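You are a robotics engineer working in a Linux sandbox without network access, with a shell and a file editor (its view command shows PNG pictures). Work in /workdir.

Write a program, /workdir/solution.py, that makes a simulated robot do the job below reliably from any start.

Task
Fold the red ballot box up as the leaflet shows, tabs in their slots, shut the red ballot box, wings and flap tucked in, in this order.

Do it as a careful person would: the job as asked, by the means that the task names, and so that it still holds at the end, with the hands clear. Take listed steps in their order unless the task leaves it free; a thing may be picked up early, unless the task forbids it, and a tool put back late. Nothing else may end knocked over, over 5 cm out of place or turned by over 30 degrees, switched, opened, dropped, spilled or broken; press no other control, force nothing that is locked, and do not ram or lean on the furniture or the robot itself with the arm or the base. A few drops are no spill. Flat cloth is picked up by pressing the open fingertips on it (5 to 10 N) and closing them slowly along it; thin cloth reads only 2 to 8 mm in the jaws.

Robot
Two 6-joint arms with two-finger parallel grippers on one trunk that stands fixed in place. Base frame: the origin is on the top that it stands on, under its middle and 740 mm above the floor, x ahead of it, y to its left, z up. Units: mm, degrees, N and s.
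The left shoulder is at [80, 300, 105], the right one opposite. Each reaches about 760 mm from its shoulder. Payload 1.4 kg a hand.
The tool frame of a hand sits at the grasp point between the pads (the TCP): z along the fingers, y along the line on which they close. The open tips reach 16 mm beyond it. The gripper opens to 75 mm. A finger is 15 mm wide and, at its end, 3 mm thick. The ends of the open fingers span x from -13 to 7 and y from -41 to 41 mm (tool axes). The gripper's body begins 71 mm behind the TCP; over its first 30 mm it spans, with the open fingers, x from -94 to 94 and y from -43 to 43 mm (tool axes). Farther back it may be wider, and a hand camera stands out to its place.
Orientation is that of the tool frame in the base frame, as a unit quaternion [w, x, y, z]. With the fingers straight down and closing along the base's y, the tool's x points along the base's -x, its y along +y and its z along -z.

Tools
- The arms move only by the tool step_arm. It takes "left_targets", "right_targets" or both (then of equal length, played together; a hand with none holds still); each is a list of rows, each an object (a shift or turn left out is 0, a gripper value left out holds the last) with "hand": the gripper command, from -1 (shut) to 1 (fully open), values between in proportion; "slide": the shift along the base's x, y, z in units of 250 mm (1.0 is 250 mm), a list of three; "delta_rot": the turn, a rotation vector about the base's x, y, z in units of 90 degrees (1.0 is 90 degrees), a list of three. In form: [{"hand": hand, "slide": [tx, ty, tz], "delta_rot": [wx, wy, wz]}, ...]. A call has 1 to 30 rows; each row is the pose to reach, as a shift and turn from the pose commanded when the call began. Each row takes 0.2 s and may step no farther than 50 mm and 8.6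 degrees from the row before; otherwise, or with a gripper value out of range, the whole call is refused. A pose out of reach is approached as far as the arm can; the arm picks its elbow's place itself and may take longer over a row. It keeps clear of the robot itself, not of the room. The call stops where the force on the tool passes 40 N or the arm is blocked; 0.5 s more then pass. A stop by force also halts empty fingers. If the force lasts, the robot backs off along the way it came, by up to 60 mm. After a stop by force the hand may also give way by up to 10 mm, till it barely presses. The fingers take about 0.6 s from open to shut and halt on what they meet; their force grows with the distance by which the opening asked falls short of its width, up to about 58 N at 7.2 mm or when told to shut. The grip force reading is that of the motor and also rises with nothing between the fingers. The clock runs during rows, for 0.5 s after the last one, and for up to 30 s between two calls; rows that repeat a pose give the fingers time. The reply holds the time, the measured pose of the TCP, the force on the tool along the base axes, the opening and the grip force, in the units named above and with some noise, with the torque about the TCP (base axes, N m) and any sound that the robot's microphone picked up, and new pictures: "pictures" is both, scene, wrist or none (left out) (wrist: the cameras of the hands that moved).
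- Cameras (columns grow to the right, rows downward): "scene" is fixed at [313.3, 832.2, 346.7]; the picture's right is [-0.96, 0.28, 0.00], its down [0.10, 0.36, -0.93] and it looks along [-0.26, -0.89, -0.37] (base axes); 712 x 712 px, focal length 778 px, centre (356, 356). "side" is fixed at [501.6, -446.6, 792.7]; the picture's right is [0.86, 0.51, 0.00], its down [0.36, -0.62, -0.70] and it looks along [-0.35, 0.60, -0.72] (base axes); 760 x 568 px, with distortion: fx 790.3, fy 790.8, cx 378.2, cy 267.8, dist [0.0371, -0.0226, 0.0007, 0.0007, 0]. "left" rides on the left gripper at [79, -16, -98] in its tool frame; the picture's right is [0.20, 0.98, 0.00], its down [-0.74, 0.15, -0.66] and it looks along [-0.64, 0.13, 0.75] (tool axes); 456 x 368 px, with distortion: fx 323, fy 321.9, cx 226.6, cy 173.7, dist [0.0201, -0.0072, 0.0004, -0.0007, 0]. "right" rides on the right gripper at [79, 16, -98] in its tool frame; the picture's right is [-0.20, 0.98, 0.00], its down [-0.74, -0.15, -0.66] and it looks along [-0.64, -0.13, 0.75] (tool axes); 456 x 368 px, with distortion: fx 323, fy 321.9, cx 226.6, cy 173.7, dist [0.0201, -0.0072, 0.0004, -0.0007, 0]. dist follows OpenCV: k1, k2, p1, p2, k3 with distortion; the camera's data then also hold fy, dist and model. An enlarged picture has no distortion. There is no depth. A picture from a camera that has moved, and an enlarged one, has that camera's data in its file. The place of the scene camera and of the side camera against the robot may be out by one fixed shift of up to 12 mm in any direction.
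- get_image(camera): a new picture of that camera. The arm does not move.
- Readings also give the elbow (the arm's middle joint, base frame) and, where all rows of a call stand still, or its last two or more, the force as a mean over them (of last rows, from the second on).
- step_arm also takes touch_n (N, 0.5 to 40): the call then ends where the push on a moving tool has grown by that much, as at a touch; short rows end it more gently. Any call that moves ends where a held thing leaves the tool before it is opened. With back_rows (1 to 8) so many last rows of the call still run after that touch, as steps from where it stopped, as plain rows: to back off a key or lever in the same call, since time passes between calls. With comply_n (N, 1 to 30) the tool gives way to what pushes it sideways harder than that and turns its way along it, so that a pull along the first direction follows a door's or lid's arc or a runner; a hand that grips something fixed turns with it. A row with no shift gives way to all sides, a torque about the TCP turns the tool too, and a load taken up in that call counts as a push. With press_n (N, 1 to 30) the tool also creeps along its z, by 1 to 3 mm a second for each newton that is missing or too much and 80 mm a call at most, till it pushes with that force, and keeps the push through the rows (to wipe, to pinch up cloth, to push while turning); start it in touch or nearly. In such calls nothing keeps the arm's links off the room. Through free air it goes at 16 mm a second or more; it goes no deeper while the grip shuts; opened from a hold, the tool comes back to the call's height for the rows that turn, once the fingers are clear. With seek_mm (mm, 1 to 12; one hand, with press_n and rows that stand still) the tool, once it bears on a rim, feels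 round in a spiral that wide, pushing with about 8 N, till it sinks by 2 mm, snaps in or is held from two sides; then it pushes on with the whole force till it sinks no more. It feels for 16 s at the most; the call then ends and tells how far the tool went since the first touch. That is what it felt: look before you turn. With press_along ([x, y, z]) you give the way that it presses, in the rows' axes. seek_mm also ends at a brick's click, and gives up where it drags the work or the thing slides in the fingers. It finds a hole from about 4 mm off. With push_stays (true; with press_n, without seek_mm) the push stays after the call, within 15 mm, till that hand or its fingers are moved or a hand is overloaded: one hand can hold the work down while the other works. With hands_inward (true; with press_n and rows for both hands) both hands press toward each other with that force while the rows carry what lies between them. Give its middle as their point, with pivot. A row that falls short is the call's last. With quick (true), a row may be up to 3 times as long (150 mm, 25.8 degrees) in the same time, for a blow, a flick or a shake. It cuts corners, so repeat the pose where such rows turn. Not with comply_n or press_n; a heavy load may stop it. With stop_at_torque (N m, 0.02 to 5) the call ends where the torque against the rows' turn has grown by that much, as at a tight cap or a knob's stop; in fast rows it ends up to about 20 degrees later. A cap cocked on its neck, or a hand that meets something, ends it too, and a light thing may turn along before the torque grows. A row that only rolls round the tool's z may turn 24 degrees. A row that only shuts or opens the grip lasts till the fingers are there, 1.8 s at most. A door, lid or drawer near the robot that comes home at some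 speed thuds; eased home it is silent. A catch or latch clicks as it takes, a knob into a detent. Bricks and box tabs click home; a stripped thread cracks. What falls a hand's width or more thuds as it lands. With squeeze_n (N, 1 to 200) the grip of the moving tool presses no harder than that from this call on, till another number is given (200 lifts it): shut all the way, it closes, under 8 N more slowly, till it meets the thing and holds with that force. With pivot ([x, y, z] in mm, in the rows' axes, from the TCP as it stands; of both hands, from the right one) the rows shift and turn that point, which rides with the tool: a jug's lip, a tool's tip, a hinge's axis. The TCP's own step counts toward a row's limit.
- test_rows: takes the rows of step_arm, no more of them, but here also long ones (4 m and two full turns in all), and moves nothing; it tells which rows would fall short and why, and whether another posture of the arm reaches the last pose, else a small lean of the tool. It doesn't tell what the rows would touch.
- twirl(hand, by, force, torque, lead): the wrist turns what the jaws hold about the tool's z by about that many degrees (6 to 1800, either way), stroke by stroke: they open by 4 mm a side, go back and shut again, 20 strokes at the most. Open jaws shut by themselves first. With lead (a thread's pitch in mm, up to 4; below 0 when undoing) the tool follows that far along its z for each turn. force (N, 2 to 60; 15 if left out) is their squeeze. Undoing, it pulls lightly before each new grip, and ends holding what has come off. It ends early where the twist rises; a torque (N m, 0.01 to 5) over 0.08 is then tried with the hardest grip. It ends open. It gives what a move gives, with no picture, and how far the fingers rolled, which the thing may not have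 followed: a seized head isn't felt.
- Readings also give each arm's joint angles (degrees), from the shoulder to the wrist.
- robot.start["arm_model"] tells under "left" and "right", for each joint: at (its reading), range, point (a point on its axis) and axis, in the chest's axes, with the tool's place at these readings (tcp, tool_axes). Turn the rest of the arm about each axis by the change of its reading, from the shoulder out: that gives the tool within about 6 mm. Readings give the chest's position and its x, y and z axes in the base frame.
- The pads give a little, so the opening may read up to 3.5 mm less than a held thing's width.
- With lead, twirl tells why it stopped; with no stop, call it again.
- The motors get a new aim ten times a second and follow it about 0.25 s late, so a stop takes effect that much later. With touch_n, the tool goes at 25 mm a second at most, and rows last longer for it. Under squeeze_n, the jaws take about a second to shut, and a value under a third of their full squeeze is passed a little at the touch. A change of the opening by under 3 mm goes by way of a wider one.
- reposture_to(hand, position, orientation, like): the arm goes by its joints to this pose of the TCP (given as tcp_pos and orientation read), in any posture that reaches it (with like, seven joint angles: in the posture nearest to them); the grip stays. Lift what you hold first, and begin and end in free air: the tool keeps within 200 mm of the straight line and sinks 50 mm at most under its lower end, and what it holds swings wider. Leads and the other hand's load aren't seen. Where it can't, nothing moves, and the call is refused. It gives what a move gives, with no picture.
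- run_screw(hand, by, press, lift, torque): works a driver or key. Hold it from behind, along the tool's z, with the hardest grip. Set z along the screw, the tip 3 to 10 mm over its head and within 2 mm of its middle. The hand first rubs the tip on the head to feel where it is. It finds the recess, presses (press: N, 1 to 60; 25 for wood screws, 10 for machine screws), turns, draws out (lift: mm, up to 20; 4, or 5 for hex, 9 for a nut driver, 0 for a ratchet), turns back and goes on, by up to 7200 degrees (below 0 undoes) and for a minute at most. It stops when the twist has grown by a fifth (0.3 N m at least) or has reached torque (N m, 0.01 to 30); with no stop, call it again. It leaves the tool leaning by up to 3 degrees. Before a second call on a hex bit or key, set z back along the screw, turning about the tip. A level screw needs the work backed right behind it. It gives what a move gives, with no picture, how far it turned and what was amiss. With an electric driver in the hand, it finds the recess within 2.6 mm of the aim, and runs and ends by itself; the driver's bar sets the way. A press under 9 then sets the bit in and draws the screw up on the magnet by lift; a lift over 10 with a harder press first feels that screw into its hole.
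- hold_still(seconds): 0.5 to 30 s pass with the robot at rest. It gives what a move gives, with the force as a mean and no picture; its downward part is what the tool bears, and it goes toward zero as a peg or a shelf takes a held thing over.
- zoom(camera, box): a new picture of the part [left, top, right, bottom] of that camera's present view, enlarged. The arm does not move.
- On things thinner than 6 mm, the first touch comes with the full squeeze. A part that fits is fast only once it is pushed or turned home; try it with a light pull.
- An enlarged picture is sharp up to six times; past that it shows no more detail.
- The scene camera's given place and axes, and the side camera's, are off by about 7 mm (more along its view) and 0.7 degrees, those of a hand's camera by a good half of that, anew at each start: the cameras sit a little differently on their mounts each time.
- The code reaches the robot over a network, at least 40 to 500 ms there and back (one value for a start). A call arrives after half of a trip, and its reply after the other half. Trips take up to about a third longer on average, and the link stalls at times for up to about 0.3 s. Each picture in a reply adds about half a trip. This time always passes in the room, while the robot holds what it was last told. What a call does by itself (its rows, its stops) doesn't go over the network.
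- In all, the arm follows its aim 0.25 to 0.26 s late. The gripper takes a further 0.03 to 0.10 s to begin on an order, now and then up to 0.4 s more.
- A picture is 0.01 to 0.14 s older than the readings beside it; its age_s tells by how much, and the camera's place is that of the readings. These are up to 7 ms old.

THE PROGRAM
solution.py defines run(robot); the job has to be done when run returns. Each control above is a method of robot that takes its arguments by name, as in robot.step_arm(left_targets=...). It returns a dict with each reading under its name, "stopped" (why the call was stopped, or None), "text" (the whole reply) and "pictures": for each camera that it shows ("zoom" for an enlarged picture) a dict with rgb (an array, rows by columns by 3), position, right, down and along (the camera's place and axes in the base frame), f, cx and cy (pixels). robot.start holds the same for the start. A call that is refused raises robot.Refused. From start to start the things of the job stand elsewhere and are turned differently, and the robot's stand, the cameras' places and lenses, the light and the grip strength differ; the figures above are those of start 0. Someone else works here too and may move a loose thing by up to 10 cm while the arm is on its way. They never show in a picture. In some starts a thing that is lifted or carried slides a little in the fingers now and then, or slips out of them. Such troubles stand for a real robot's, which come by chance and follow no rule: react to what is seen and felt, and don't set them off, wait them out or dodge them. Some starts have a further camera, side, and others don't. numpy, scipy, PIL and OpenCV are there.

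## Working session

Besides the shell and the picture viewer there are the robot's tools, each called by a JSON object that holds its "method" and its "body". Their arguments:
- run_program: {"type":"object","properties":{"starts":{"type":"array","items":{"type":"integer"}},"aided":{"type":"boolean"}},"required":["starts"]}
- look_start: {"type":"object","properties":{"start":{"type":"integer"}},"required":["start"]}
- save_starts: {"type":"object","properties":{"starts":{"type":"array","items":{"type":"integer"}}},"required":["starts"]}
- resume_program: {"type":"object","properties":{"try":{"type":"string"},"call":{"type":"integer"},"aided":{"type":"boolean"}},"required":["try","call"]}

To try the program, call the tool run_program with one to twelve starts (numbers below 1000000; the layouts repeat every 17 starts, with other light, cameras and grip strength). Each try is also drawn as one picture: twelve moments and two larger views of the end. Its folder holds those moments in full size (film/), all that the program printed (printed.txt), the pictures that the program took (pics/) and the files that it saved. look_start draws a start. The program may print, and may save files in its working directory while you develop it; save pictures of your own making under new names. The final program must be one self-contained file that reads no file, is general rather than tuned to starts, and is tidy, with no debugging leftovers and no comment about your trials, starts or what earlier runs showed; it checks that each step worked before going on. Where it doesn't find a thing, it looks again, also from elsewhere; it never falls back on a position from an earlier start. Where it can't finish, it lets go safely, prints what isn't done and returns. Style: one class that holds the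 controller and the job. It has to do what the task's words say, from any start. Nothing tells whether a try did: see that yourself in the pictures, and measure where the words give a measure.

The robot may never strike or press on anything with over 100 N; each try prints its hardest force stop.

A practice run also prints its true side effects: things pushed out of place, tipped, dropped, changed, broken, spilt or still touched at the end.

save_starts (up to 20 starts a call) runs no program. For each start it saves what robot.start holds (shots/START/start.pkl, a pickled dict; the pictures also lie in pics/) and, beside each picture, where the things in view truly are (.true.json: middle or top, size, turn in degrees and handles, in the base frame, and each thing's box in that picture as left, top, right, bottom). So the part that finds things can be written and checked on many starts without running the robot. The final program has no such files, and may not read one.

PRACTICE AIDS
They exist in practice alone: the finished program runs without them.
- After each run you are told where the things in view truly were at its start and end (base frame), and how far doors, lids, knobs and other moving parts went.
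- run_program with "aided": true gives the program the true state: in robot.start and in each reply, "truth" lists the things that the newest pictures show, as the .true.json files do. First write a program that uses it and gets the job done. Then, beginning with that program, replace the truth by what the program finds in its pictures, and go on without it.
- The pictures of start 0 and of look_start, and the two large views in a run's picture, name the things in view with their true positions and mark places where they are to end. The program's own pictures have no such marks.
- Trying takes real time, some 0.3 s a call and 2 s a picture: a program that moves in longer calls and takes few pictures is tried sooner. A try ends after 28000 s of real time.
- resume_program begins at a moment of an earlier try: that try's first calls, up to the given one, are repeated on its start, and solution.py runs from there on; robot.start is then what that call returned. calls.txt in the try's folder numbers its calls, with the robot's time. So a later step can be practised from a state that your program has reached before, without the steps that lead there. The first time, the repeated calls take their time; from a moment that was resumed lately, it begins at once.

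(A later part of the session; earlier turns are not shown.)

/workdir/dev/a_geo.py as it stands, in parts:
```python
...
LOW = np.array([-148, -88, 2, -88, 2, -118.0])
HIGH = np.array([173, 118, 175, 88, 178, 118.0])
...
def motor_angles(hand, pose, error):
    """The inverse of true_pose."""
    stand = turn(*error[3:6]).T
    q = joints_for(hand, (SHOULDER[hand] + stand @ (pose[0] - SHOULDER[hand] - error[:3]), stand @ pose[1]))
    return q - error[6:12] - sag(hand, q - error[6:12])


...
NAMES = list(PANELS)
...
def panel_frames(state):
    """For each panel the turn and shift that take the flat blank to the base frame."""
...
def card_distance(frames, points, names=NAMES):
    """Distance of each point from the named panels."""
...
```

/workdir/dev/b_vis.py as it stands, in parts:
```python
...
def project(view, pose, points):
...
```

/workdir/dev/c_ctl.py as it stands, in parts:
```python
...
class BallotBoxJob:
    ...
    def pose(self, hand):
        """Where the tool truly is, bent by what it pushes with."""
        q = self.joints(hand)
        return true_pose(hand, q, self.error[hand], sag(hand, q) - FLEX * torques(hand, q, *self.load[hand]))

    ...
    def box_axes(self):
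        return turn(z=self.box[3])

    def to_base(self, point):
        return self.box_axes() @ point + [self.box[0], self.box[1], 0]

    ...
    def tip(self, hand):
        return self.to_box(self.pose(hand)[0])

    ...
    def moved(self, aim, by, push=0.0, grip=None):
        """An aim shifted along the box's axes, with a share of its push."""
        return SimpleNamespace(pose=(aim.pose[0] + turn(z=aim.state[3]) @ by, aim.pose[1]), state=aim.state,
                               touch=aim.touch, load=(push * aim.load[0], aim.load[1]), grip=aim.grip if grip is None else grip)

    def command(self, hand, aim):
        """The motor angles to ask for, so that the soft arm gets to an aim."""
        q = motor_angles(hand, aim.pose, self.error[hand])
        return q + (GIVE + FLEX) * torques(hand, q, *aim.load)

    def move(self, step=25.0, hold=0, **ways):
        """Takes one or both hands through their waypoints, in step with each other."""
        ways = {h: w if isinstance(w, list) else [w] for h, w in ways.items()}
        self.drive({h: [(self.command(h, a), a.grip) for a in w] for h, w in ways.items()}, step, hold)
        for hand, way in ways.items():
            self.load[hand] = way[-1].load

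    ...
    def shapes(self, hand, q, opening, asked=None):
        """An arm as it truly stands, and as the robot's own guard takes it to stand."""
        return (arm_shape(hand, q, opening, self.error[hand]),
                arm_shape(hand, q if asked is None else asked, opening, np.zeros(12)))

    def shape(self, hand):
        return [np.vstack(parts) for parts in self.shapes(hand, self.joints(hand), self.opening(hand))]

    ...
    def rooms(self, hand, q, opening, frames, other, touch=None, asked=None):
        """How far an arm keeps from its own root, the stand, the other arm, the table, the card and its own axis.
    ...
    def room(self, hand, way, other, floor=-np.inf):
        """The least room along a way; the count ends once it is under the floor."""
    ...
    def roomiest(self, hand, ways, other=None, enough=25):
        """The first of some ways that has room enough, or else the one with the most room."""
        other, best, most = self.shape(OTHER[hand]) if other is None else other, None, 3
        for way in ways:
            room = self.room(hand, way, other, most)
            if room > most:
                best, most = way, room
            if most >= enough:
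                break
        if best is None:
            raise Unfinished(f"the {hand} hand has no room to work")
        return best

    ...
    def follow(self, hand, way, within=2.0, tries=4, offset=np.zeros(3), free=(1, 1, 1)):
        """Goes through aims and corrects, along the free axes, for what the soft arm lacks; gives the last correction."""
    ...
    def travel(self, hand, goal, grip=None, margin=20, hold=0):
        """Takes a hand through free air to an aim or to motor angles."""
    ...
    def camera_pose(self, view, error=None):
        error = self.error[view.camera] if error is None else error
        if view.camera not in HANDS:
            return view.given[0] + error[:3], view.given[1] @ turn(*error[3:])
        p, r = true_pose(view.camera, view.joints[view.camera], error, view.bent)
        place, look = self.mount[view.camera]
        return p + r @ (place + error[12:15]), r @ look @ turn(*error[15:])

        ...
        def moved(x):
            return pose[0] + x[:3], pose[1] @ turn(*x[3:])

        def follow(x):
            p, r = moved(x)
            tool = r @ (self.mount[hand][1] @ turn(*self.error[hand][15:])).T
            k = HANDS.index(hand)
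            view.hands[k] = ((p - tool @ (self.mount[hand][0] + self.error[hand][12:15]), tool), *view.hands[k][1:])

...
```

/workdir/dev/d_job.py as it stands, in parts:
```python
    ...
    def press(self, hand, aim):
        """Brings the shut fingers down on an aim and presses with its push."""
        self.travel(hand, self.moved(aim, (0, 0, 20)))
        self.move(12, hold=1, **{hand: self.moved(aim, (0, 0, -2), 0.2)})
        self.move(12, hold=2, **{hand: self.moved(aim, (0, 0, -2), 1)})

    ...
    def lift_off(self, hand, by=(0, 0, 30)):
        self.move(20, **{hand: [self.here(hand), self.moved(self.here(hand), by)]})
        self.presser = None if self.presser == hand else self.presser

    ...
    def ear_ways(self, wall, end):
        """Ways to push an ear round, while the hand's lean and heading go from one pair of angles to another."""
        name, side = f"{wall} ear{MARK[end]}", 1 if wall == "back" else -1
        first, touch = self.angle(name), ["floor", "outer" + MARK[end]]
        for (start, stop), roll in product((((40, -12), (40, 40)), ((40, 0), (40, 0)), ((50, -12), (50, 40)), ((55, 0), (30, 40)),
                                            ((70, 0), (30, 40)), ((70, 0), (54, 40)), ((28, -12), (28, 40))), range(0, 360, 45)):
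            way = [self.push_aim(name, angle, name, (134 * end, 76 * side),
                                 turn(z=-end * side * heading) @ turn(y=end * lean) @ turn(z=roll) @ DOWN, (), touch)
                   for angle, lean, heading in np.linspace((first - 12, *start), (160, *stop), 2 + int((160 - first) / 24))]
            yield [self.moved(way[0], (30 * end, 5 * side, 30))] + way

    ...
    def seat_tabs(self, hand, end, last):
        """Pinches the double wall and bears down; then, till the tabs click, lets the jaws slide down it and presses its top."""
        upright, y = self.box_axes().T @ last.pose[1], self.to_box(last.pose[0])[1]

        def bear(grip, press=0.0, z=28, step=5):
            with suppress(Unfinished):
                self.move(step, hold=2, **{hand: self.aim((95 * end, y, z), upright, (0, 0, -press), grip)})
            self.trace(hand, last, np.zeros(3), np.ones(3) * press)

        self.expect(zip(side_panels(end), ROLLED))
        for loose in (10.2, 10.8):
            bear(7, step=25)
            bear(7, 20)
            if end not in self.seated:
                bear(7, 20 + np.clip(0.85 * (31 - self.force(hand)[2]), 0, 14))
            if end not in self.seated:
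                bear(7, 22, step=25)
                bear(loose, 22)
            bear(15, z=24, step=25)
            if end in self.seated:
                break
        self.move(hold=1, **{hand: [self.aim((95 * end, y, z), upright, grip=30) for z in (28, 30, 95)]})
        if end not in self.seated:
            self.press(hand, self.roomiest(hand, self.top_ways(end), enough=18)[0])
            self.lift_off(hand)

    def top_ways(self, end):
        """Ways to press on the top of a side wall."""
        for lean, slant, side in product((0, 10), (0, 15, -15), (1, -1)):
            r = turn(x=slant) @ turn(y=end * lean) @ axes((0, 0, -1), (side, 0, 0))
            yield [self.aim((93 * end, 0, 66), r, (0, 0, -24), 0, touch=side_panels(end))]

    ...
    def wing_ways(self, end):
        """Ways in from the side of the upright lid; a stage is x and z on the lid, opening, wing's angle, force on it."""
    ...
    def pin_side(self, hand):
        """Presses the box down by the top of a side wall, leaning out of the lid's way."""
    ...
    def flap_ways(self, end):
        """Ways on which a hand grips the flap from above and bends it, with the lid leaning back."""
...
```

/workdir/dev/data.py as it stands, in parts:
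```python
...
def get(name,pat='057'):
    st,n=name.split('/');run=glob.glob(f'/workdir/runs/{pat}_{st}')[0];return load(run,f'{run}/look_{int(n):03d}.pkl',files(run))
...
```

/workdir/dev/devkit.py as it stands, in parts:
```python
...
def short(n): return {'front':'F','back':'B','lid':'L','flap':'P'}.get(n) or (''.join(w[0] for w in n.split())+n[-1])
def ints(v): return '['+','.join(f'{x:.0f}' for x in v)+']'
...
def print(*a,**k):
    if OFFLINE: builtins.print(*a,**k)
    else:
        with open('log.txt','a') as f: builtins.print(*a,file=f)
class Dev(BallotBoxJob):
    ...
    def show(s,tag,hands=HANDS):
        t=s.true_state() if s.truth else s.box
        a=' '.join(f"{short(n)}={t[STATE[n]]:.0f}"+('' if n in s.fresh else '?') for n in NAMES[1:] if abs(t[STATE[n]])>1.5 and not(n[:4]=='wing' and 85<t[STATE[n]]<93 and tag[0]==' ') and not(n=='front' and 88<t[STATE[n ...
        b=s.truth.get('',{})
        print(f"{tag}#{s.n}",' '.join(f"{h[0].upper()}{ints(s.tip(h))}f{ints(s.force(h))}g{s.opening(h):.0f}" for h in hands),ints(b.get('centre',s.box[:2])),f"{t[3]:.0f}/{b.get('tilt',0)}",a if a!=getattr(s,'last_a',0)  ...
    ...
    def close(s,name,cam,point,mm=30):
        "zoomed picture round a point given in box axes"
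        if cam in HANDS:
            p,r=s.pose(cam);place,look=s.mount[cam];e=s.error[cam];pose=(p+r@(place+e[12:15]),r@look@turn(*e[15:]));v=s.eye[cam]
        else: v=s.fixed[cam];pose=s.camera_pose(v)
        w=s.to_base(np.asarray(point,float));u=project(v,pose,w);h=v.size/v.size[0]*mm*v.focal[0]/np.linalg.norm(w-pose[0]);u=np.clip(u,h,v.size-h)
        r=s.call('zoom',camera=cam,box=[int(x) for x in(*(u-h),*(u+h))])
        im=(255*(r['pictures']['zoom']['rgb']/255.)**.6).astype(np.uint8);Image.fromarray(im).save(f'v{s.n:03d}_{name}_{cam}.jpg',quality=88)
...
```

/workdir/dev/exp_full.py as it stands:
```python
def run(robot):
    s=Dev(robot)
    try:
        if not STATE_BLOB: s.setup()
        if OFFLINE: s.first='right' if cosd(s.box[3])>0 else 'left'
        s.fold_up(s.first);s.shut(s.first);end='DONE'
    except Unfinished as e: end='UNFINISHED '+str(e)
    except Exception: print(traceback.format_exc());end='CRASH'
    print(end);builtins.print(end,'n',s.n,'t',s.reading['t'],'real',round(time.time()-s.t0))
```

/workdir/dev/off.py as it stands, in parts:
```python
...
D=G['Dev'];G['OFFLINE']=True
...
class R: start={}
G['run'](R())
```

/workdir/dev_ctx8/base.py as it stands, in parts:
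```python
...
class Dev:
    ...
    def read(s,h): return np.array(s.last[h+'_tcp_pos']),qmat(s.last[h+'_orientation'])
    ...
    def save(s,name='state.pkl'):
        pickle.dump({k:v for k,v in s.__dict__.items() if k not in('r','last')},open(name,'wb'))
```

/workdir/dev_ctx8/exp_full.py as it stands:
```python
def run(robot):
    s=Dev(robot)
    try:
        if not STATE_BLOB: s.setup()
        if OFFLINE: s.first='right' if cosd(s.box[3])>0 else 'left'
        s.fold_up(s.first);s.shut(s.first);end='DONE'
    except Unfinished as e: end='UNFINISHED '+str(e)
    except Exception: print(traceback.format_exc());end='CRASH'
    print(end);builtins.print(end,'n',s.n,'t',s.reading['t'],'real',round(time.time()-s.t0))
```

```bash
cd /workdir; python3 - <<'E'
p='dev/d_job.py';s=open(p).read()
s=s.replace("((70, 0), (30, 40)), ((70, 0), (54, 40)), ((28, -12), (28, 40)))","((70, 0), (30, 40)), ((70, 0), (64, 40)), ((70, 0), (40, 40)), ((28, -12), (28, 40)))")
open(p,'w').write(s)
p='dev/c_ctl.py';s=open(p).read()
s=s.replace("if other is None else other, None, 3\n","if other is None else other, None, 3 - 3 * min(self.attempt, 2)\n")
open(p,'w').write(s)
E
./lg 059 18 425 | grep -v "^ see.*s $" | cut -c1-150 | head -60
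```

```text
look#431  [237,-6,2] -105/0 B=91 L=-10 w+=86
 lack[1,0,-3]off[0,0,0]#434 R[44,-56,27]f[-1,0,0]g44 [237,-6,2] -105/0 B=91 L=-10
 lack[-0,0,-1]off[1,0,-2]#435 R[45,-57,25]f[-0,0,0]g44 [237,-6,2] -105/0 
 lack[-0,1,-1]off[0,0,0]#438 R[45,-58,25]f[1,-0,1]g2 [235,-7,2] -105/0 
look#443 R[44,-55,26]f[0,-0,3]g2 [236,-6,2] -105/0 B=91 L=-10 w+=86
 plan left [40,157,160,68,86,15] z [79,0,-62] x [62,-0,79] q [18,7,123,48,38,94] 0.1s
 lack[2,-0,4]off[0,0,0]#446 L[-122,106,101]f[-1,1,0]g56 [236,-6,2] -105/0 B=91 L=-10
 lack[1,-4,-0]off[2,-0,4]#447 L[-121,73,105]f[-2,3,-0]g55 [234,-5,3] -104/1 B=91 w-=15
 lack[1,-1,1]off[2,-3,4]#448 L[-111,53,104]f[-1,2,0]g55 [234,-5,3] -104/1 B=91 w-=54
 lack[-1,-1,-1]off[3,-4,4]#449 L[-87,47,106]f[-3,2,0]g56 [234,-5,3] -104/1 B=91 L=-3 w-=98
 lack[-1,-2,-3]off[3,-5,3]#450 L[-69,48,108]f[-2,1,-0]g47 [234,-5,2] -104/1 B=91 L=-10 w-=125
 lack[0,0,-2]off[2,-7,1]#451 L[-59,47,107]f[-2,1,1]g34 [234,-5,2] -104/0 B=91 L=-10 w-=138
 lack[2,2,-1]off[2,-7,1]#452 L[-56,49,106]f[-1,-0,0]g16 [234,-6,2] -104/0 B=91 L=-4 w-=160
look#459 R[43,-54,26]f[1,-0,4]g2 [234,-5,2] -104/0 B=91 L=-8 w+=86 w-=87
STEP the flap is not folded ['flap'] t 982.7 real 1399
 lack[-0,1,-1]off[0,0,0]#461 R[45,-58,25]f[0,-1,0]g2 [235,-2,2] -92/0 B=91 L=-8
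look#470  [235,-2,2] -92/0 B=91 L=-8 w+=85 w-=87
 lack[2,1,-4]off[0,0,0]#473 R[92,-6,76]f[-0,-0,-1]g0 [235,-2,2] -92/0 B=91 L=-8
 lack[1,-0,-1]off[1,1,-3]#474 R[93,-5,73]f[-1,-1,-0]g0 [235,-2,2] -92/0 
look#480 R[89,-9,68]f[-1,0,24]g0 [235,-2,4] -92/1 B=91 L=-8 fe+=90 be+=90 o+=90 t+=95 i+=86 w+=85 w-=87
 see x1 ag0.75 least0.13 10s ERR P-6 w-+12
Trouble: the left hand has no room to work.
look#490  [235,-2,2] -92/0 
 see x1 ag0.88 least0.36 18s ERR w-+12
STEP the flap is not folded ['flap'] t 1050.5 real 1481
 lack[1,0,-4]off[0,0,0]#493 R[92,-5,76]f[-1,-0,-0]g0 [235,-2,2] -92/0 B=91 L=-8 fe+=90 be+=90 o+=90 t+=95 i+=86
 lack[0,0,-1]off[1,0,-3]#494 R[93,-5,73]f[-0,0,1]g0 [235,-2,2] -92/0 
look#500 R[88,-9,68]f[-1,-1,24]g0 [235,-2,3] -92/1 B=91 L=-8 fe+=90 be+=90 o+=90 t+=95 i+=86 w+=85 w-=87
 see x1 ag0.88 least0.36 6s ERR w-+12
Trouble: the left hand has no room to work.
look#510  [235,-2,2] -92/0 B=91 L=-8 fe+=90 be+=90 o+=90 t+=95 i+=85 w+=85 w-=87
 see x1 ag0.89 least0.38 15s ERR w-+11
STEP the flap is not folded ['flap'] t 1097.9 real 1533
 lack[1,2,-4]off[0,0,0]#513 R[92,-7,76]f[-1,-0,1]g0 [235,-2,2] -92/0 B=91 L=-8 fe+=90 be+=90 o+=90 t+=95 i+=85
 lack[0,1,-0]off[1,1,-4]#514 R[93,-6,72]f[-1,-1,1]g0 [235,-2,2] -92/0 
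look#520 R[88,-10,68]f[-1,-1,24]g0 [235,-2,2] -92/0 B=91 L=-8 fe+=90 be+=90 o+=90 t+=95 i+=85 w+=85 w-=87
 see x1 ag0.89 least0.38 5s ERR w-+11
Trouble: the left hand has no room to work.
look#530  [235,-2,2] -92/0 B=91 L=-8 fe+=90 be+=90 o+=90 t+=94 i+=85 w+=85 w-=87
 see x1 ag0.88 least0.38 16s ERR w-+11
UNFINISHED the flap is not folded
```

```bash
cd /workdir; ./lg 059 27 385 | grep -v "^ see.*s $" | cut -c1-190 | head -50
```

```text
 lack[0,0,0]off[32,32,32]#385 R[97,-8,23]f[0,0,25]g9 [237,8,2] -75/0 B=84 L=-8
TEXT 386 ['stopped in row 2 (right hand): the force on the tool passed its limit at 40 N (the readings are from after the stop); the commanded pose is now the measured on
 lack[0,0,0]off[0,0,0]#386 R[97,-17,11]f[2,-0,3]g15 [237,7,2] -75/0 
look#392 L[-42,-57,25]f[0,-0,0]g2 [237,7,2] -75/0 
STEP a wing is not folded in ['wing+'] t 840.8 real 1193
 plan right [30,162,169,69,86,15] z [-79,-0,-62] x [-62,0,79] q [18,11,119,51,38,93] 0.1s
 lack[-2,-3,4]off[0,0,0]#394 R[122,117,101]f[1,2,-0]g56 [237,7,2] -75/0 
 lack[-1,-2,0]off[-2,-2,3]#395 R[121,80,104]f[2,2,-0]g56 [235,6,2] -76/0 B=91 L=-2 w+=15
 lack[-2,-5,-0]off[-3,-4,3]#396 R[112,65,105]f[4,3,-1]g56 [232,5,2] -77/1 B=91 L=12 w+=16
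 lack[-2,-10,-4]off[-5,-8,3]#397 R[90,63,109]f[5,6,1]g56 [227,7,2] -77/0 B=91 L=15 w+=11
 lack[-1,-6,-5]off[-6,-15,-1]#398 R[71,59,110]f[5,4,2]g47 [226,7,2] -77/0 B=91 L=17 w+=14
 lack[0,-0,-3]off[-7,-20,-5]#399 R[59,56,107]f[6,4,2]g34 [226,8,2] -77/0 B=91 L=16 w+=16
 lack[3,9,-1]off[-7,-20,-5]#400 R[51,49,105]f[3,3,2]g13 [226,8,2] -77/0 B=91 L=15 w+=17
look#406 L[-42,-54,26]f[-0,-1,-0]g2 [230,6,2] -76/0 B=91 L=5 w+=4
STEP a wing is not folded in ['wing+'] t 863.4 real 1248
 plan right [41,149,148,65,86,15] z [-79,-0,-62] x [-62,0,79] q [19,5,126,48,38,96] 0.1s
 lack[-4,-1,4]off[0,0,0]#408 R[124,106,101]f[0,1,-0]g56 [231,7,2] -76/0 
 lack[-0,-2,-0]off[-3,-1,3]#409 R[120,71,105]f[1,3,0]g56 [229,5,2] -77/0 B=91 L=10 w+=15
 lack[-5,-9,-2]off[-4,-3,3]#410 R[115,60,107]f[6,4,0]g56 [228,4,2] -78/1 B=91 L=18 w+=22
 lack[-2,-16,-7]off[-8,-10,1]#411 R[90,60,112]f[6,6,1]g55 [224,6,2] -78/0 B=91 L=22 w+=14
 lack[-2,-13,-7]off[-9,-20,-5]#412 R[72,57,112]f[8,5,4]g48 [223,7,2] -78/0 B=91 L=23 w+=16
 lack[-0,-8,-4]off[-11,-25,-10]#413 R[59,55,109]f[10,7,4]g33 [222,7,2] -79/0 B=91 L=23 w+=18
 lack[1,-8,-3]off[-11,-25,-13]#414 R[58,55,108]f[7,6,6]g33 [222,7,2] -78/0 
 lack[1,-8,-3]off[-10,-25,-16]#415 R[58,55,108]f[8,5,6]g33 [222,7,2] -78/0 
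 lack[1,1,2]off[-10,-25,-18]#416 R[53,48,103]f[5,4,6]g12 [223,7,2] -78/0 B=91 L=22 w+=18
TEXT 417 ['the left forearm leant on something, up to 6 N']
TEXT 418 ['the left forearm leant on something, up to 6 N']
TEXT 419 ['the left forearm leant on something, up to 9 N']
look#423 L[-43,-54,25]f[-0,-0,1]g2 [229,7,2] -77/0 B=91 L=9 fe+=90 be+=90? o+=90 t+=93 i+=86 w+=13
STEP a wing is not folded in ['wing+'] t 907.9 real 1315
 plan right [41,148,147,65,86,15] z [-79,-0,-62] x [-62,0,79] q [19,5,126,48,38,96] 0.1s
 lack[-2,0,2]off[0,0,0]#426 R[122,105,103]f[-0,1,0]g56 [230,7,2] -77/0 
 lack[1,-1,3]off[-2,0,1]#427 R[119,70,102]f[2,3,-0]g56 [229,6,2] -77/0 B=91 L=14 fe+=90 be+=90? o+=90 t+=93 i+=86 w+=22
 lack[-2,-5,-3]off[-1,-1,4]#428 R[112,56,108]f[2,4,1]g56 [228,6,2] -77/0 B=91 L=21 fe+=90 be+=90? o+=90 t+=93 i+=86 w+=34
TEXT 429 ['the left forearm leant on something, up to 5 N']
 lack[-2,-17,-11]off[-3,-5,1]#429 R[90,62,116]f[5,5,2]g55 [227,7,2] -77/0 B=91 L=25 fe+=90 be+=90? o+=90 t+=93 i+=86 w+=22
TEXT 430 ['the left forearm leant on something, up to 7 N']
 lack[-3,-16,-9]off[-5,-14,-7]#430 R[73,61,114]f[9,6,5]g48 [227,7,2] -77/0 B=91 L=26 P=-3 fe+=90 be+=90? o+=90 t+=93 i+=86 w+=17
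TEXT 431 ['the left forearm leant on something, up to 7 N']
 lack[-3,-11,-5]off[-7,-24,-15]#431 R[62,58,110]f[10,5,6]g33 [227,8,2] -77/0 B=91 L=26 P=-2 fe+=90 be+=90? o+=90 t+=93 i+=86 w+=19
TEXT 432 ['the left forearm leant on something, up to 7 N']
 lack[-0,-12,-5]off[-9,-25,-19]#432 R[59,59,109]f[10,4,7]g33 [227,8,2] -77/0 B=91 L=26 P=-2 fe+=90 be+=90? o+=90 t+=93 i+=86 w+=20
TEXT 433 ['the left forearm leant on something, up to 7 N']
 lack[1,-13,-4]off[-9,-25,-22]#433 R[58,59,109]f[9,5,8]g33 [227,8,2] -77/0 
TEXT 434 ['the left forearm leant on something, up to 8 N']
 lack[2,-3,0]off[-9,-25,-25]#434 R[52,53,105]f[6,4,8]g12 [226,8,2] -77/0 B=91 L=26 fe+=90 be+=90? o+=90 t+=93 i+=86 w+=20
TEXT 435 ['the left forearm leant on something, up to 10 N']
TEXT 436 ['the left forearm leant on something, up to 10 N']
look#441 L[-42,-53,26]f[-1,-1,0]g2 [228,5,2] -77/0 B=91 L=12 fe+=90 be+=90? o+=90 t+=93 i+=86 w+=20
UNFINISHED a wing is not folded in
```

```bash
cd /workdir; ./lg 059 27 372 386 | cut -c1-200; for s in 18 23; do ./lg 059 $s 380 | grep -A12 "STEP a wing" | grep -v "^ see\|^look\|plan" | grep -i "g5\|g4[5-9]\|g3\|g1" | cut -c1-110; done; for s in 26; do ./lg 058 $s 380 | grep "g5[0-9] \|g4[5-9] " | cut -c1-110; done
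```

```text
 lack[-1,1,-1]off[0,0,0]#373 R[231,-9,32]f[-0,0,0]g70 [237,7,2] -75/0 
 lack[5,2,1]off[-1,1,-1]#374 R[169,-10,86]f[-0,-0,-1]g70 [237,7,2] -75/0 B=83 L=-8 fe+=93 be+=86 o+=69 t+=2 i+=2
 lack[-0,3,3]off[4,3,0]#375 R[130,-12,96]f[2,-0,-0]g70 [237,7,2] -75/0 B=83 L=-8 fe+=93 be+=89 o+=89 t+=4 i+=3
 lack[-6,2,2]off[3,5,3]#376 R[107,-12,91]f[2,-1,-1]g70 [238,8,2] -75/0 B=83 L=-8 fe+=93 be+=91 o+=90 t+=23 i+=13
 lack[-7,2,0]off[3,5,3]#377 R[94,-12,80]f[1,-2,1]g70 [238,8,2] -75/0 B=83 L=-8 fe+=93 be+=91 o+=90 t+=45 i+=14
 lack[-4,-1,-2]off[-2,7,3]#378 R[85,-10,65]f[2,1,3]g70 [238,8,2] -75/0 B=83 L=-8 fe+=93 be+=91 o+=90 t+=71 i+=12
 lack[0,-3,-6]off[-5,6,1]#379 R[74,-9,54]f[5,-0,5]g54 [238,8,2] -75/0 B=84 L=-8 fe+=94 be+=91 o+=90 t+=86 i+=13
 lack[1,-5,-5]off[-5,3,-3]#380 R[78,-8,40]f[3,0,4]g46 [238,8,2] -75/0 B=84 L=-8 fe+=93 be+=91 o+=90 t+=88 i+=35
 lack[-0,-5,-0]off[-4,-1,-7]#381 R[84,-9,26]f[4,1,2]g33 [238,8,2] -75/0 B=84 L=-8 fe+=93 be+=91 o+=90 t+=89 i+=60
 lack[1,-5,-3]off[-4,-5,-7]#382 R[88,-9,24]f[6,0,4]g23 [238,8,2] -75/0 B=84 L=-8 fe+=93 be+=91 o+=90 t+=89 i+=73
 lack[0,0,0]off[0,0,0]#383 R[96,-9,25]f[-0,0,-3]g9 [237,8,2] -75/0 B=84 L=-8 fe+=90 be+=90 o+=90 t+=69 i+=111
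 lack[0,0,0]off[20,20,20]#384 R[95,-7,28]f[1,-0,17]g9 [237,8,2] -75/0 
TEXT 385 ['heard: click, click']
 lack[0,0,0]off[32,32,32]#385 R[97,-8,23]f[0,0,25]g9 [237,8,2] -75/0 B=84 L=-8
TEXT 386 ['stopped in row 2 (right hand): the force on the tool passed its limit at 40 N (the readings are from after the stop); the commanded pose is now the measured on
 lack[0,0,0]off[0,0,0]#386 R[97,-17,11]f[2,-0,3]g15 [237,7,2] -75/0 
 lack[-3,-2,5]off[0,0,0]#405 R[123,114,100]f[2,2,0]g56 [237,1,2] -76/0 B=85 L=-12 w+=2
 lack[-0,-3,0]off[-2,-1,4]#406 R[120,79,104]f[3,3,1]g56 [237,2,2] -76/0 B=91 L=-4 w+=17
 lack[-0,-0,-0]off[-3,-4,4]#407 R[110,58,105]f[2,3,-1]g56 [236,1,3] -76/1 B=91 w+=54
 lack[-1,-2,-2]off[-3,-4,4]#408 R[89,54,107]f[2,2,0]g56 [236,2,3] -76/1 B=91 L=-4 w+=97
 lack[1,-2,-2]off[-3,-6,2]#409 R[69,54,107]f[1,0,0]g48 [236,2,2] -76/1 B=91 L=-10 w+=127
 lack[0,2,-1]off[-3,-7,0]#410 R[59,52,105]f[1,1,-0]g34 [236,2,2] -76/0 B=91 L=-12 w+=140
 lack[-3,3,-1]off[-3,-7,0]#411 R[57,54,106]f[3,0,1]g13 [236,2,2] -76/0 B=91 L=-4 w+=164
 lack[2,-0,4]off[0,0,0]#446 L[-122,106,101]f[-1,1,0]g56 [236,-6,2] -105/0 B=91 L=-10
 lack[1,-4,-0]off[2,-0,4]#447 L[-121,73,105]f[-2,3,-0]g55 [234,-5,3] -104/1 B=91 w-=15
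 lack[2,-2,3]off[0,0,0]#401 L[-122,110,102]f[-1,1,0]g56 [234,-7,2] -104/0 
 lack[-0,-3,0]off[2,-1,2]#402 L[-120,75,105]f[-1,3,-0]g56 [234,-6,2] -104/0 B=91 L=-2 w-=16
 lack[1,-1,1]off[1,-4,3]#403 L[-111,55,104]f[-2,3,-0]g56 [233,-6,2] -104/1 B=91 w-=52
 lack[-1,-1,-2]off[2,-5,3]#404 L[-87,49,107]f[-3,3,-1]g56 [233,-6,2] -104/1 B=91 L=-4 w-=100
 lack[-2,-1,-2]off[2,-5,1]#405 L[-68,49,107]f[-2,0,-0]g48 [233,-6,2] -104/0 B=91 L=-10 w-=126
 lack[-0,1,-2]off[0,-6,0]#406 L[-59,49,107]f[-2,1,0]g34 [233,-6,2] -104/0 B=91 L=-12 w-=139
 lack[2,2,-2]off[0,-6,0]#407 L[-56,51,107]f[-3,2,1]g12 [233,-7,2] -104/0 B=91 L=-4 w-=165
 lack[-3,-2,5]off[0,0,0]#441 R[123,107,100]f[1,1,-0]g56 [236,3,2] -76/0 B=91 L=-9
 lack[0,-2,-0]off[-2,-1,4]#380 R[120,76,105]f[1,3,-1]g56 [238,-3,3] -76/1 B=91 w+=16
 lack[-1,-2,0]off[-2,-3,4]#381 R[111,57,105]f[2,3,-0]g56 [238,-4,3] -76/1 B=91 w+=51
 lack[1,-1,-1]off[-3,-4,4]#382 R[87,51,106]f[3,1,1]g56 [237,-4,3] -76/1 B=91 L=-3 w+=100
 lack[0,-1,-3]off[-2,-5,3]#383 R[70,51,107]f[2,1,0]g48 [237,-3,2] -76/1 B=91 L=-10 w+=124
 lack[3,1,5]off[0,0,0]#419 L[-123,104,100]f[-1,2,-1]g56 [236,-13,2] -105/0 B=91 L=-8
 lack[0,-5,-0]off[2,0,4]#420 L[-120,74,105]f[-1,3,0]g56 [236,-13,3] -105/1 B=91 w-=14
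 lack[1,-1,1]off[2,-4,4]#421 L[-111,52,104]f[-3,2,-1]g56 [236,-13,3] -104/1 B=91 L=6 w-=51
 lack[-1,-1,-0]off[3,-5,5]#422 L[-87,46,105]f[-2,1,0]g56 [236,-13,3] -104/1 B=91 L=2 w-=99
 lack[-2,2,-2]off[3,-5,4]#423 L[-68,43,107]f[-1,0,0]g48 [236,-13,2] -105/1 B=91 L=-7 w-=123
 lack[0,1,2]off[0,9,6]#493 L[25,-32,98]f[-1,-4,0]g50 [236,-8,2] -92/0 B=91 L=60 P=100
```

```bash
cd /workdir; cat > /tmp/e6.py <<'E'
import sys;sys.path.insert(0,'/workdir/dev')
from data import *
ims=[]
for n in ('start27/392','start27/406','start27/423'):
    d=get(n,'059');row=[]
    for v in d.views:
        d.s.box=d.found;pose=d.s.camera_pose(v);c=d.s.to_base((98,56,68));u=project(v,pose,c);h=int(45*v.focal[0]/np.linalg.norm(c-pose[0]))
        im=cv2.getRectSubPix(v.rgb,(2*h,2*h),tuple(map(float,u)));row.append(cv2.resize((255*(im/255.)**.6).astype(np.uint8),(330,330),interpolation=cv2.INTER_CUBIC))
    ims.append(np.hstack(row[-3:]+[row[0]*0]*(3-len(row))))
Image.fromarray(np.vstack(ims)).save('/workdir/pics/m.png')
E
./mk; python3 /tmp/e6.py
```

```text
(no output)
```

View /workdir/pics/m.png

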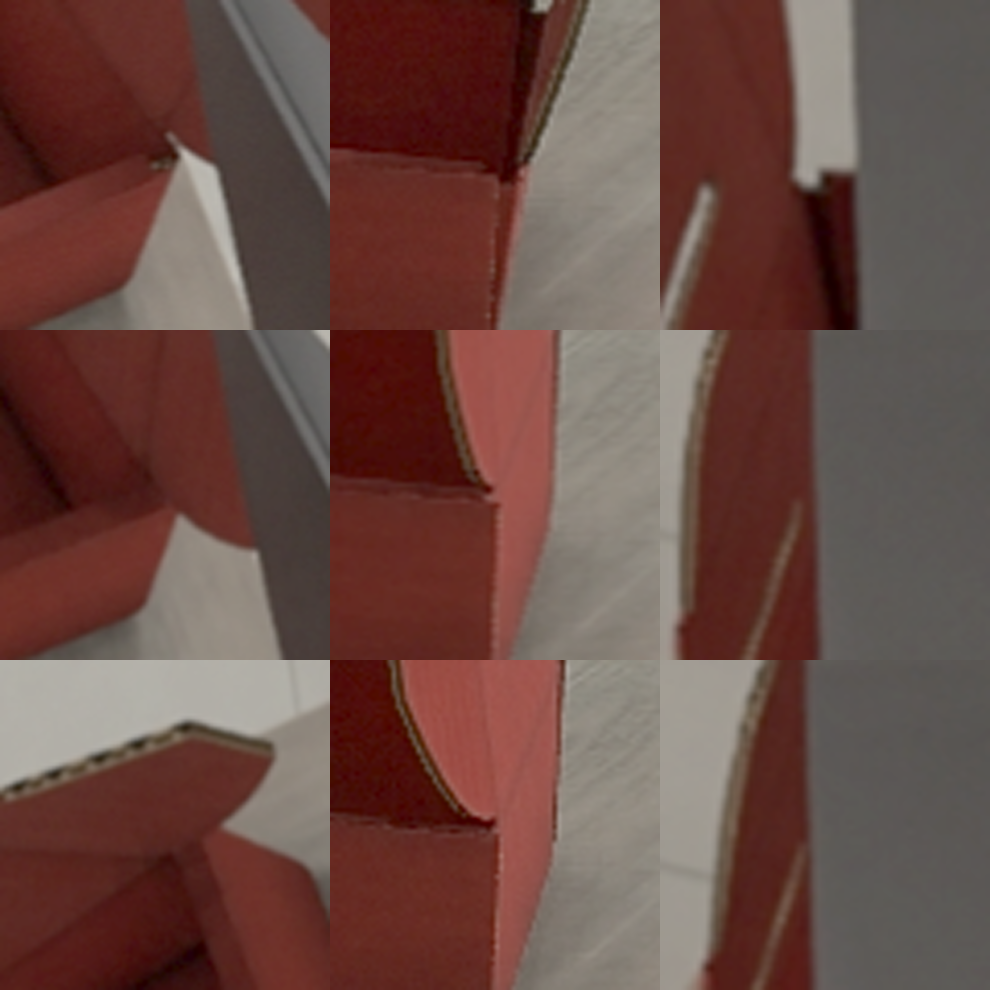

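```bash
cd /workdir; cat > dev/exp.py <<'E'
def run(robot):
    s=Dev(robot);hand='right';end=1
    way=s.roomiest(hand,s.wing_ways(end),enough=14)
    s.travel(hand,way[0]);off=s.follow(hand,way[1:3],3,0)
    for k,t in enumerate((0,.25,.5,.75,1)):
        a=s.moved(way[2],(way[3].pose[0]-way[2].pose[0])@s.box_axes()*t,1)
        s.move(hold=1,**{hand:s.moved(a,off,1)})
        s.close(f'w{k}','scene',(96,52,68),16)
        if k in(0,2,4): s.close(f'w{k}','right',(96,52,68),16)
        s.show(f'k{k}',[hand]);print({short(n):s.truth[n]['now'] for n in('back','lid','wing+','top+') if n in s.truth})
E
./mk 059_start27 392
```

```text
/workdir/runs/059_start27/ck_392.pkl call 392
```

{"method": "resume_program", "body": {"try": "059_start27", "call": 392, "aided": true}}

```text
start 27: the program ran to its end; ended at 860 s after 16 calls; force stops 1, the hardest at 40 N; side effects: ballot box front is still touched; ballot box right dust is still touched; picture: runs/060_start27/film.png
truly, at the start (base frame, mm): red ballot box middle [173.0, -49.0, 2.0], turned 54.0 degrees; red ballot box right inner wall middle [292.0, 111.0, 2.0], turned to 0.0 degrees (shut 90.0, open 0.0); red ballot box left front ear middle [172.0, -197.0, 2.0], turned to -0.0 degrees (shut 90.0, open 0.0); red ballot box front wall middle [244.0, -102.0, 2.0], turned to 0.0 degrees (shut 90.0, open 0.0); red ballot box right wall top middle [271.0, 83.0, 2.0], turned to 0.0 degrees (shut 90.0, open 0.0); red ballot box right outer wall middle [251.0, 55.0, 2.0], turned to -0.0 degrees (shut 90.0, open 0.0); red ballot box right back ear middle [175.0, 99.0, 2.0], turned to -0.0 degrees (shut 90.0, open 0.0); red ballot box right front ear middle [314.0, -4.0, 2.0], turned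 to -0.0 degrees (shut 90.0, open 0.0); red ballot box left outer wall middle [96.0, -154.0, 2.0], turned to -0.0 degrees (shut 90.0, open 0.0); red ballot box right lid wing middle [98.0, 143.0, 2.0], turned to 0.0 degrees (shut 90.0, open 0.0); red ballot box left wall top middle [76.0, -182.0, 2.0], turned to 0.0 degrees (shut 90.0, open 0.0); red ballot box left inner wall middle [55.0, -210.0, 2.0], turned to 0.0 degrees (shut 90.0, open 0.0); red ballot box back wall middle [103.0, 3.0, 2.0], turned to -0.0 degrees (shut 90.0, open 0.0); red ballot box left back ear middle [33.0, -94.0, 2.0], turned to 0.0 degrees (shut 90.0, open 0.0)
truly, at the end (base frame, mm): red ballot box middle [234.0, 5.0, 3.0], turned -77.0 degrees; red ballot box right lid wing middle [294.0, -93.0, 119.0], turned to 16.1 degrees (shut 90.0, open 0.0); red ballot box front wall middle [179.0, -8.0, 33.0], turned to 91.2 degrees (shut 90.0, open 0.0); red ballot box left inner wall middle [212.0, 94.0, 35.0], turned to 97.2 degrees (shut 90.0, open 0.0); red ballot box left outer wall middle [210.0, 101.0, 34.0], turned to 89.6 degrees (shut 90.0, open 0.0); red ballot box left wall top middle [211.0, 98.0, 66.0], turned to 82.1 degrees (shut 90.0, open 0.0); red ballot box right wall top middle [254.0, -88.0, 66.0], turned to 79.7 degrees (shut 90.0, open 0.0); red ballot box right back ear middle [285.0, -80.0, 33.0], turned to 89.5 degrees (shut 90.0, open 0.0); red ballot box left back ear middle [241.0, 105.0, 33.0], turned to 89.5 degrees (shut 90.0, open 0.0); red ballot box right outer wall middle [256.0, -91.0, 34.0], turned to 89.7 degrees (shut 90.0, open 0.0); red ballot box right inner wall middle [254.0, -84.0, 36.0], turned to 99.5 degrees (shut 90.0, open 0.0); red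 ballot box back wall middle [287.0, 18.0, 35.0], turned to 91.2 degrees (shut 90.0, open 0.0); red ballot box lid middle [275.0, 15.0, 121.0], turned to 9.9 degrees (shut 90.0, open 0.0); red ballot box left lid wing middle [249.0, 122.0, 120.0], turned to 1.1 degrees (shut 90.0, open 0.0); red ballot box tuck flap middle [258.0, 11.0, 201.0], turned to 0.5 degrees (shut 90.0, open 0.0); ballot box leaflet middle [-218.0, -152.0, 133.0], turned 96.0 degrees
truly, parts that move: red ballot box right inner wall turns from 90 (shut) to 0 (open) degrees: 0 at the start, 0 to 111.2 on the way, 99.5 at the end; red ballot box left front ear turns from 90 (shut) to 0 (open) degrees: -0 at the start, -4.3 to 166.5 on the way, 89.5 at the end; red ballot box front wall turns from 90 (shut) to 0 (open) degrees: 0 at the start, 0 to 136.9 on the way, 91.2 at the end; red ballot box right wall top turns from 90 (shut) to 0 (open) degrees: 0 at the start, 0 to 89.1 on the way, 79.7 at the end; red ballot box right outer wall turns from 90 (shut) to 0 (open) degrees: -0 at the start, -0.1 to 90.5 on the way, 89.7 at the end; red ballot box right back ear turns from 90 (shut) to 0 (open) degrees: -0 at the start, -32.1 to 160.8 on the way, 89.5 at the end; red ballot box right front ear turns from 90 (shut) to 0 (open) degrees: -0 at the start, -4.3 to 164.2 on the way, 89.5 at the end; red ballot box left outer wall turns from 90 (shut) to 0 (open) degrees: -0 at the start, -0 to 90.4 on the way, 89.6 at the end
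```

```bash
cd /workdir; cut -c1-140 runs/060_start27/log.txt; python3 - <<'E'
from PIL import Image;import glob
f=sorted(glob.glob('/workdir/runs/060_start27/v*.jpg'));f=[x for x in f if 'scene' in x]+[x for x in f if 'right' in x[-10:]]
m=Image.new('RGB',(1200,600))
for i,x in enumerate(f): m.paste(Image.open(x).resize((300,300)),(i%4*300,i//4*300))
m.save('/workdir/pics/m.png')
E
```

```text
 plan right [30,162,169,69,86,15,259] z [-79,-0,-62] x [-62,0,79] q [18,11,119,51,38,93] 0.1s
 lack[-2,-3,4]off[0,0,0]#394 R[122,116,101]f[1,1,1]g56 [237,7,2] -75/0 
 lack[-1,-2,1]off[-2,-2,3]#395 R[121,80,104]f[1,2,0]g56 [235,6,2] -76/0 B=91 L=-2 w+=16
k0#398 R[121,80,104]f[2,3,-0]g56 [235,6,2] -76/0 
{'B': 91.0, 'L': -2.5, 'w+': 15.5, 't+': 79.7}
k1#400 R[121,76,104]f[2,3,0]g56 [235,6,2] -76/0 B=91 w+=15
{'B': 91.2, 'L': -0.3, 'w+': 15.0, 't+': 79.7}
k2#403 R[120,73,105]f[2,3,-0]g56 [234,6,2] -76/1 B=91 w+=16
{'B': 91.2, 'L': 0.9, 'w+': 16.3, 't+': 79.7}
k3#405 R[119,70,104]f[3,3,1]g56 [234,6,2] -76/1 B=91 L=5 w+=17
{'B': 91.2, 'L': 4.8, 'w+': 16.7, 't+': 79.7}
k4#408 R[116,66,104]f[2,4,-1]g56 [234,5,3] -77/1 B=91 L=10 w+=16
{'B': 91.2, 'L': 9.9, 'w+': 16.1, 't+': 79.7}
```

View /workdir/pics/m.png

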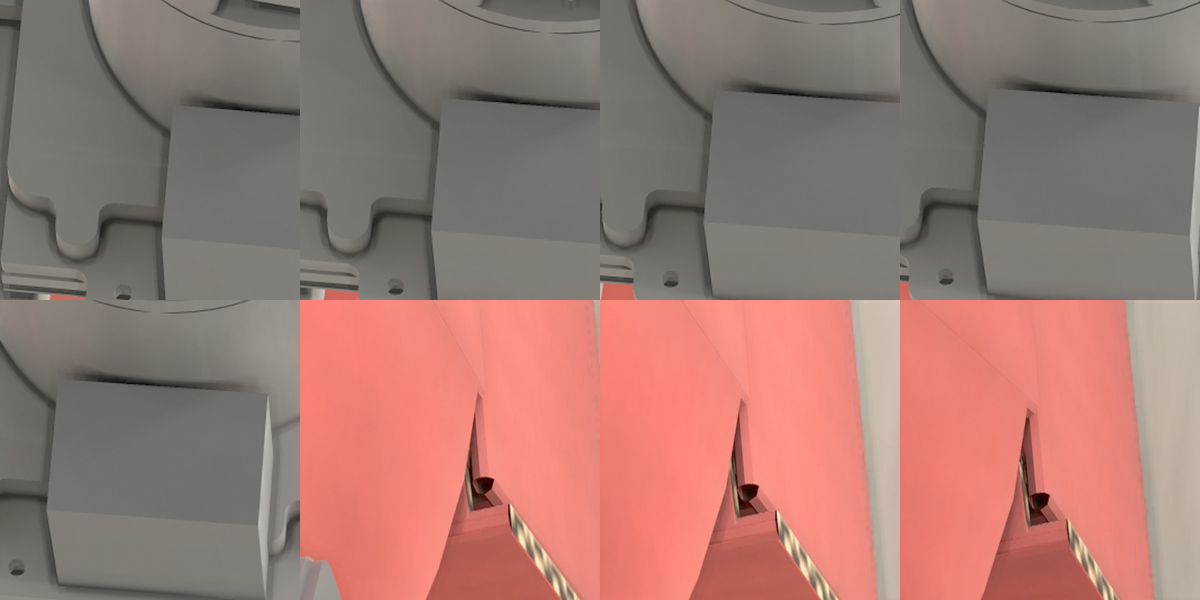

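```bash
cd /workdir; cp dev/exp_full.py dev/exp.py; cat dev/exp.py | head -3; python3 - <<'E'
p='dev/d_job.py';s=open(p).read()
s=s.replace('''            bear(15, z=24, step=25)
''','''            bear(None, z=self.tip(hand)[2], step=25)
            bear(15, z=24, step=25)
''')
s=s.replace('''        if end not in self.seated:
            self.press(hand, self.roomiest(hand, self.top_ways(end), enough=18)[0])
            self.lift_off(hand)
''','''        self.press(hand, self.roomiest(hand, self.top_ways(end), enough=18)[0])
        self.lift_off(hand)
''')
s=s.replace("then, till the tabs click, lets the jaws slide down it and presses its top.","till the tabs click, lets the jaws slide down it; then presses its top home.")
open(p,'w').write(s)
E
./mk 059_start18 490; cat > /tmp/e5.py <<'E'
import sys;sys.argv=['x']
src=open('/workdir/dev/off.py').read().replace("G['run'](R())","");exec(src);G2=dict(G);G2.pop('R',0);globals().update({k:v for k,v in G2.items() if k not in('R','D')})
s=D(R())
def rep(hand,way,o):
    Q=np.array([motor_angles(hand,a.pose,s.error[hand]) for a in way]);J=np.minimum(Q-LOW,HIGH-Q).min(0)
    Rr=np.array([s.rooms(hand,q,a.grip or 0,panel_frames(a.state),o,a.touch,s.command(hand,a)) for a,q in zip(way,Q)]).min(0)
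    return f"room {s.room(hand,way,o):.0f} J{ints(J)} R{ints(Rr.clip(None,99))} {ints([s.room(hand,[a],o) for a in way])}"
def near(hand,a):
    q=motor_angles(hand,a.pose,s.error[hand]);t=np.vstack(s.shapes(hand,q,a.grip or 0)[0][1:]);fr=panel_frames(a.state)
    d={n:(card_distance(fr,t[:,:3],[n])-t[:,3]) for n in NAMES if n not in a.touch};n=min(d,key=lambda n:d[n].min());return f'{short(n)}{d[n].min():.0f}'
E
cat /tmp/e5.py > /tmp/sim.py; cat >> /tmp/e5.py <<'E'
print(s.box);s.pin_side('right');o=s.shape('right')
for i,w in enumerate(s.flap_ways(1)):
    if s.room('left',w,o)>-30: print(i,rep('left',w,o),near('left',w[6]))
E
python3 /tmp/e5.py; ./lg 059 19 236 | grep -v "^ see.*s $" | cut -c1-150 | head -24
```

```text
def run(robot):
    s=Dev(robot)
    try:
/workdir/runs/059_start18/ck_490.pkl call 490
[234.4  -0.3   0.  -92.1   0.    0.   89.5  90.1  -6.6  -1.1  90.   90.   90.   85.   95.   86.1  90.   90.   90.   85.   95.   98.7]
1 room -22 J[119,52,13,1,60,-7] R[49,92,76,99,2,99] [-3,-20,-20,-22,-7,15,2,13,-4,-4,-11] w-2
3 room -11 J[124,48,9,-2,59,-4] R[35,88,99,99,6,99] [-5,-6,-6,-11,2,21,6,20,4,4,-1] w-0
4 room 1 J[105,58,18,0,55,32] R[70,99,75,99,21,99] [1,31,29,28,27,25,21,25,27,29,61] L17
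5 room -19 J[126,49,12,8,52,-6] R[48,93,95,99,3,99] [4,-19,-19,-16,2,11,3,10,5,5,5] w-2
6 room -5 J[108,53,14,-2,54,31] R[53,91,99,99,14,99] [-5,35,31,30,29,25,14,24,29,31,61] w-11
7 room -4 J[132,45,9,4,51,-1] R[35,91,99,99,4,99] [13,-4,-4,-4,12,20,4,18,14,14,17] w-0
11 room -26 J[116,53,10,-9,55,-7] R[39,89,81,99,6,99] [-26,-11,-11,-20,-10,19,6,23,-10,-10,-22] w-1
 lack[0,1,-0]off[1,-1,-1]#236 R[100,24,32]f[1,1,-1]g0 [239,7,2] -76/0 B=76 L=-5 fe+=86 be+=92 be-=-9
 lack[-0,-1,0]off[1,-0,-1]#237 R[85,27,31]f[1,1,-1]g0 [239,7,2] -76/0 B=73 L=-5 fe+=86 be+=117 be-=-9
 lack[-3,1,3]off[1,-1,-1]#238 R[72,33,26]f[0,0,-1]g0 [239,7,2] -76/0 B=73 L=-5 fe+=86 be+=140 be-=-9
 lack[-2,-1,-1]off[-1,-1,1]#239 R[62,48,26]f[0,-2,-0]g0 [239,7,2] -75/0 B=65 L=-5 fe+=86 be+=161 be-=-9
 lack[-1,-1,-1]off[-3,-2,-0]#240 R[60,48,26]f[1,-2,1]g0 [239,7,2] -75/0 B=65 L=-5 fe+=86 be+=162 be-=-9
look#246 L[-43,-58,25]f[-1,0,4]g2 [239,7,2] -75/0 B=65 L=-5 fe+=86 be+=88 be-=-9
STEP a side wall is not raised ['outer+'] t 523.5 real 608
 lack[-0,0,-4]off[0,0,0]#249 L[-48,-57,35]f[1,-1,4]g2 [239,8,18] -75/7 B=65 L=-5 fe+=86 be+=88 be-=-8 o-=3 t-=4
 lack[-0,0,-2]off[0,0,-3]#250 L[-47,-57,33]f[-0,-1,4]g2 [239,8,16] -75/6 
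 lack[-1,0,-3]off[0,0,0]#251 R[247,-0,14]f[0,-0,0]g0 [239,8,16] -75/6 
 lack[-0,2,2]off[-1,0,-3]#252 R[216,-2,9]f[1,1,-0]g0 [239,8,16] -75/6 
 lack[-2,2,4]off[0,0,0]#254 R[204,-2,48]f[0,0,-1]g0 [240,10,2] -75/0 B=65 L=-5 fe+=86 be+=88 o+=18 t+=9 i+=8 be-=-6
 lack[-0,0,1]off[-2,2,3]#255 R[171,-0,85]f[1,-1,-0]g0 [240,10,2] -75/0 B=65 L=-5 fe+=86 be+=88 o+=42 t+=9 i+=8 be-=-6
 lack[0,-1,-4]off[-2,2,4]#256 R[133,1,109]f[1,1,0]g0 [240,10,2] -75/0 B=65 L=-5 fe+=88 be+=88 o+=66 t+=8 i+=7 be-=-6
 lack[1,-1,-3]off[-1,1,1]#257 R[94,1,111]f[1,1,2]g0 [240,10,2] -75/0 B=65 L=-5 fe+=89 be+=88 o+=86 t+=7 i+=6 be-=-6
 lack[1,-0,-1]off[-0,-0,-1]#258 R[94,0,109]f[1,2,1]g0 [240,10,2] -75/0 
look#264 L[-43,-58,25]f[-2,-0,5]g2 [240,10,2] -75/0 B=65 L=-5 fe+=86 be+=88 o+=42 be-=-6
STEP the back wall is not upright ['back'] t 559.1 real 674
 lack[3,3,1]off[0,0,0]#267 R[119,81,127]f[0,2,1]g0 [240,10,2] -75/0 B=85 L=-5 fe+=86 be+=88 o+=42 w+=2 be-=-6
 lack[-0,-2,-1]off[2,2,1]#268 R[122,44,132]f[1,2,1]g0 [240,9,4] -76/2 F=92 B=92 fe+=88 be+=88 o+=42 w+=9 be-=-6
look#274 L[-42,-58,25]f[-2,-0,5]g2 [240,9,2] -76/0 B=80 L=-4 fe+=86 be+=88 o+=42 be-=-6
STEP the back wall is not upright ['back'] t 594.1 real 740
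 lack[1,-1,-1]off[0,0,0]#277 R[121,81,130]f[-0,1,-0]g0 [240,9,2] -76/0 B=84 L=-4 fe+=86 be+=88 o+=42 w+=2 be-=-6
 lack[0,-0,-2]off[1,-1,-1]#278 R[122,41,132]f[1,3,-0]g0 [240,8,4] -76/3 F=92 B=92 fe+=88 be+=88 o+=42 w+=10 be-=-6
```

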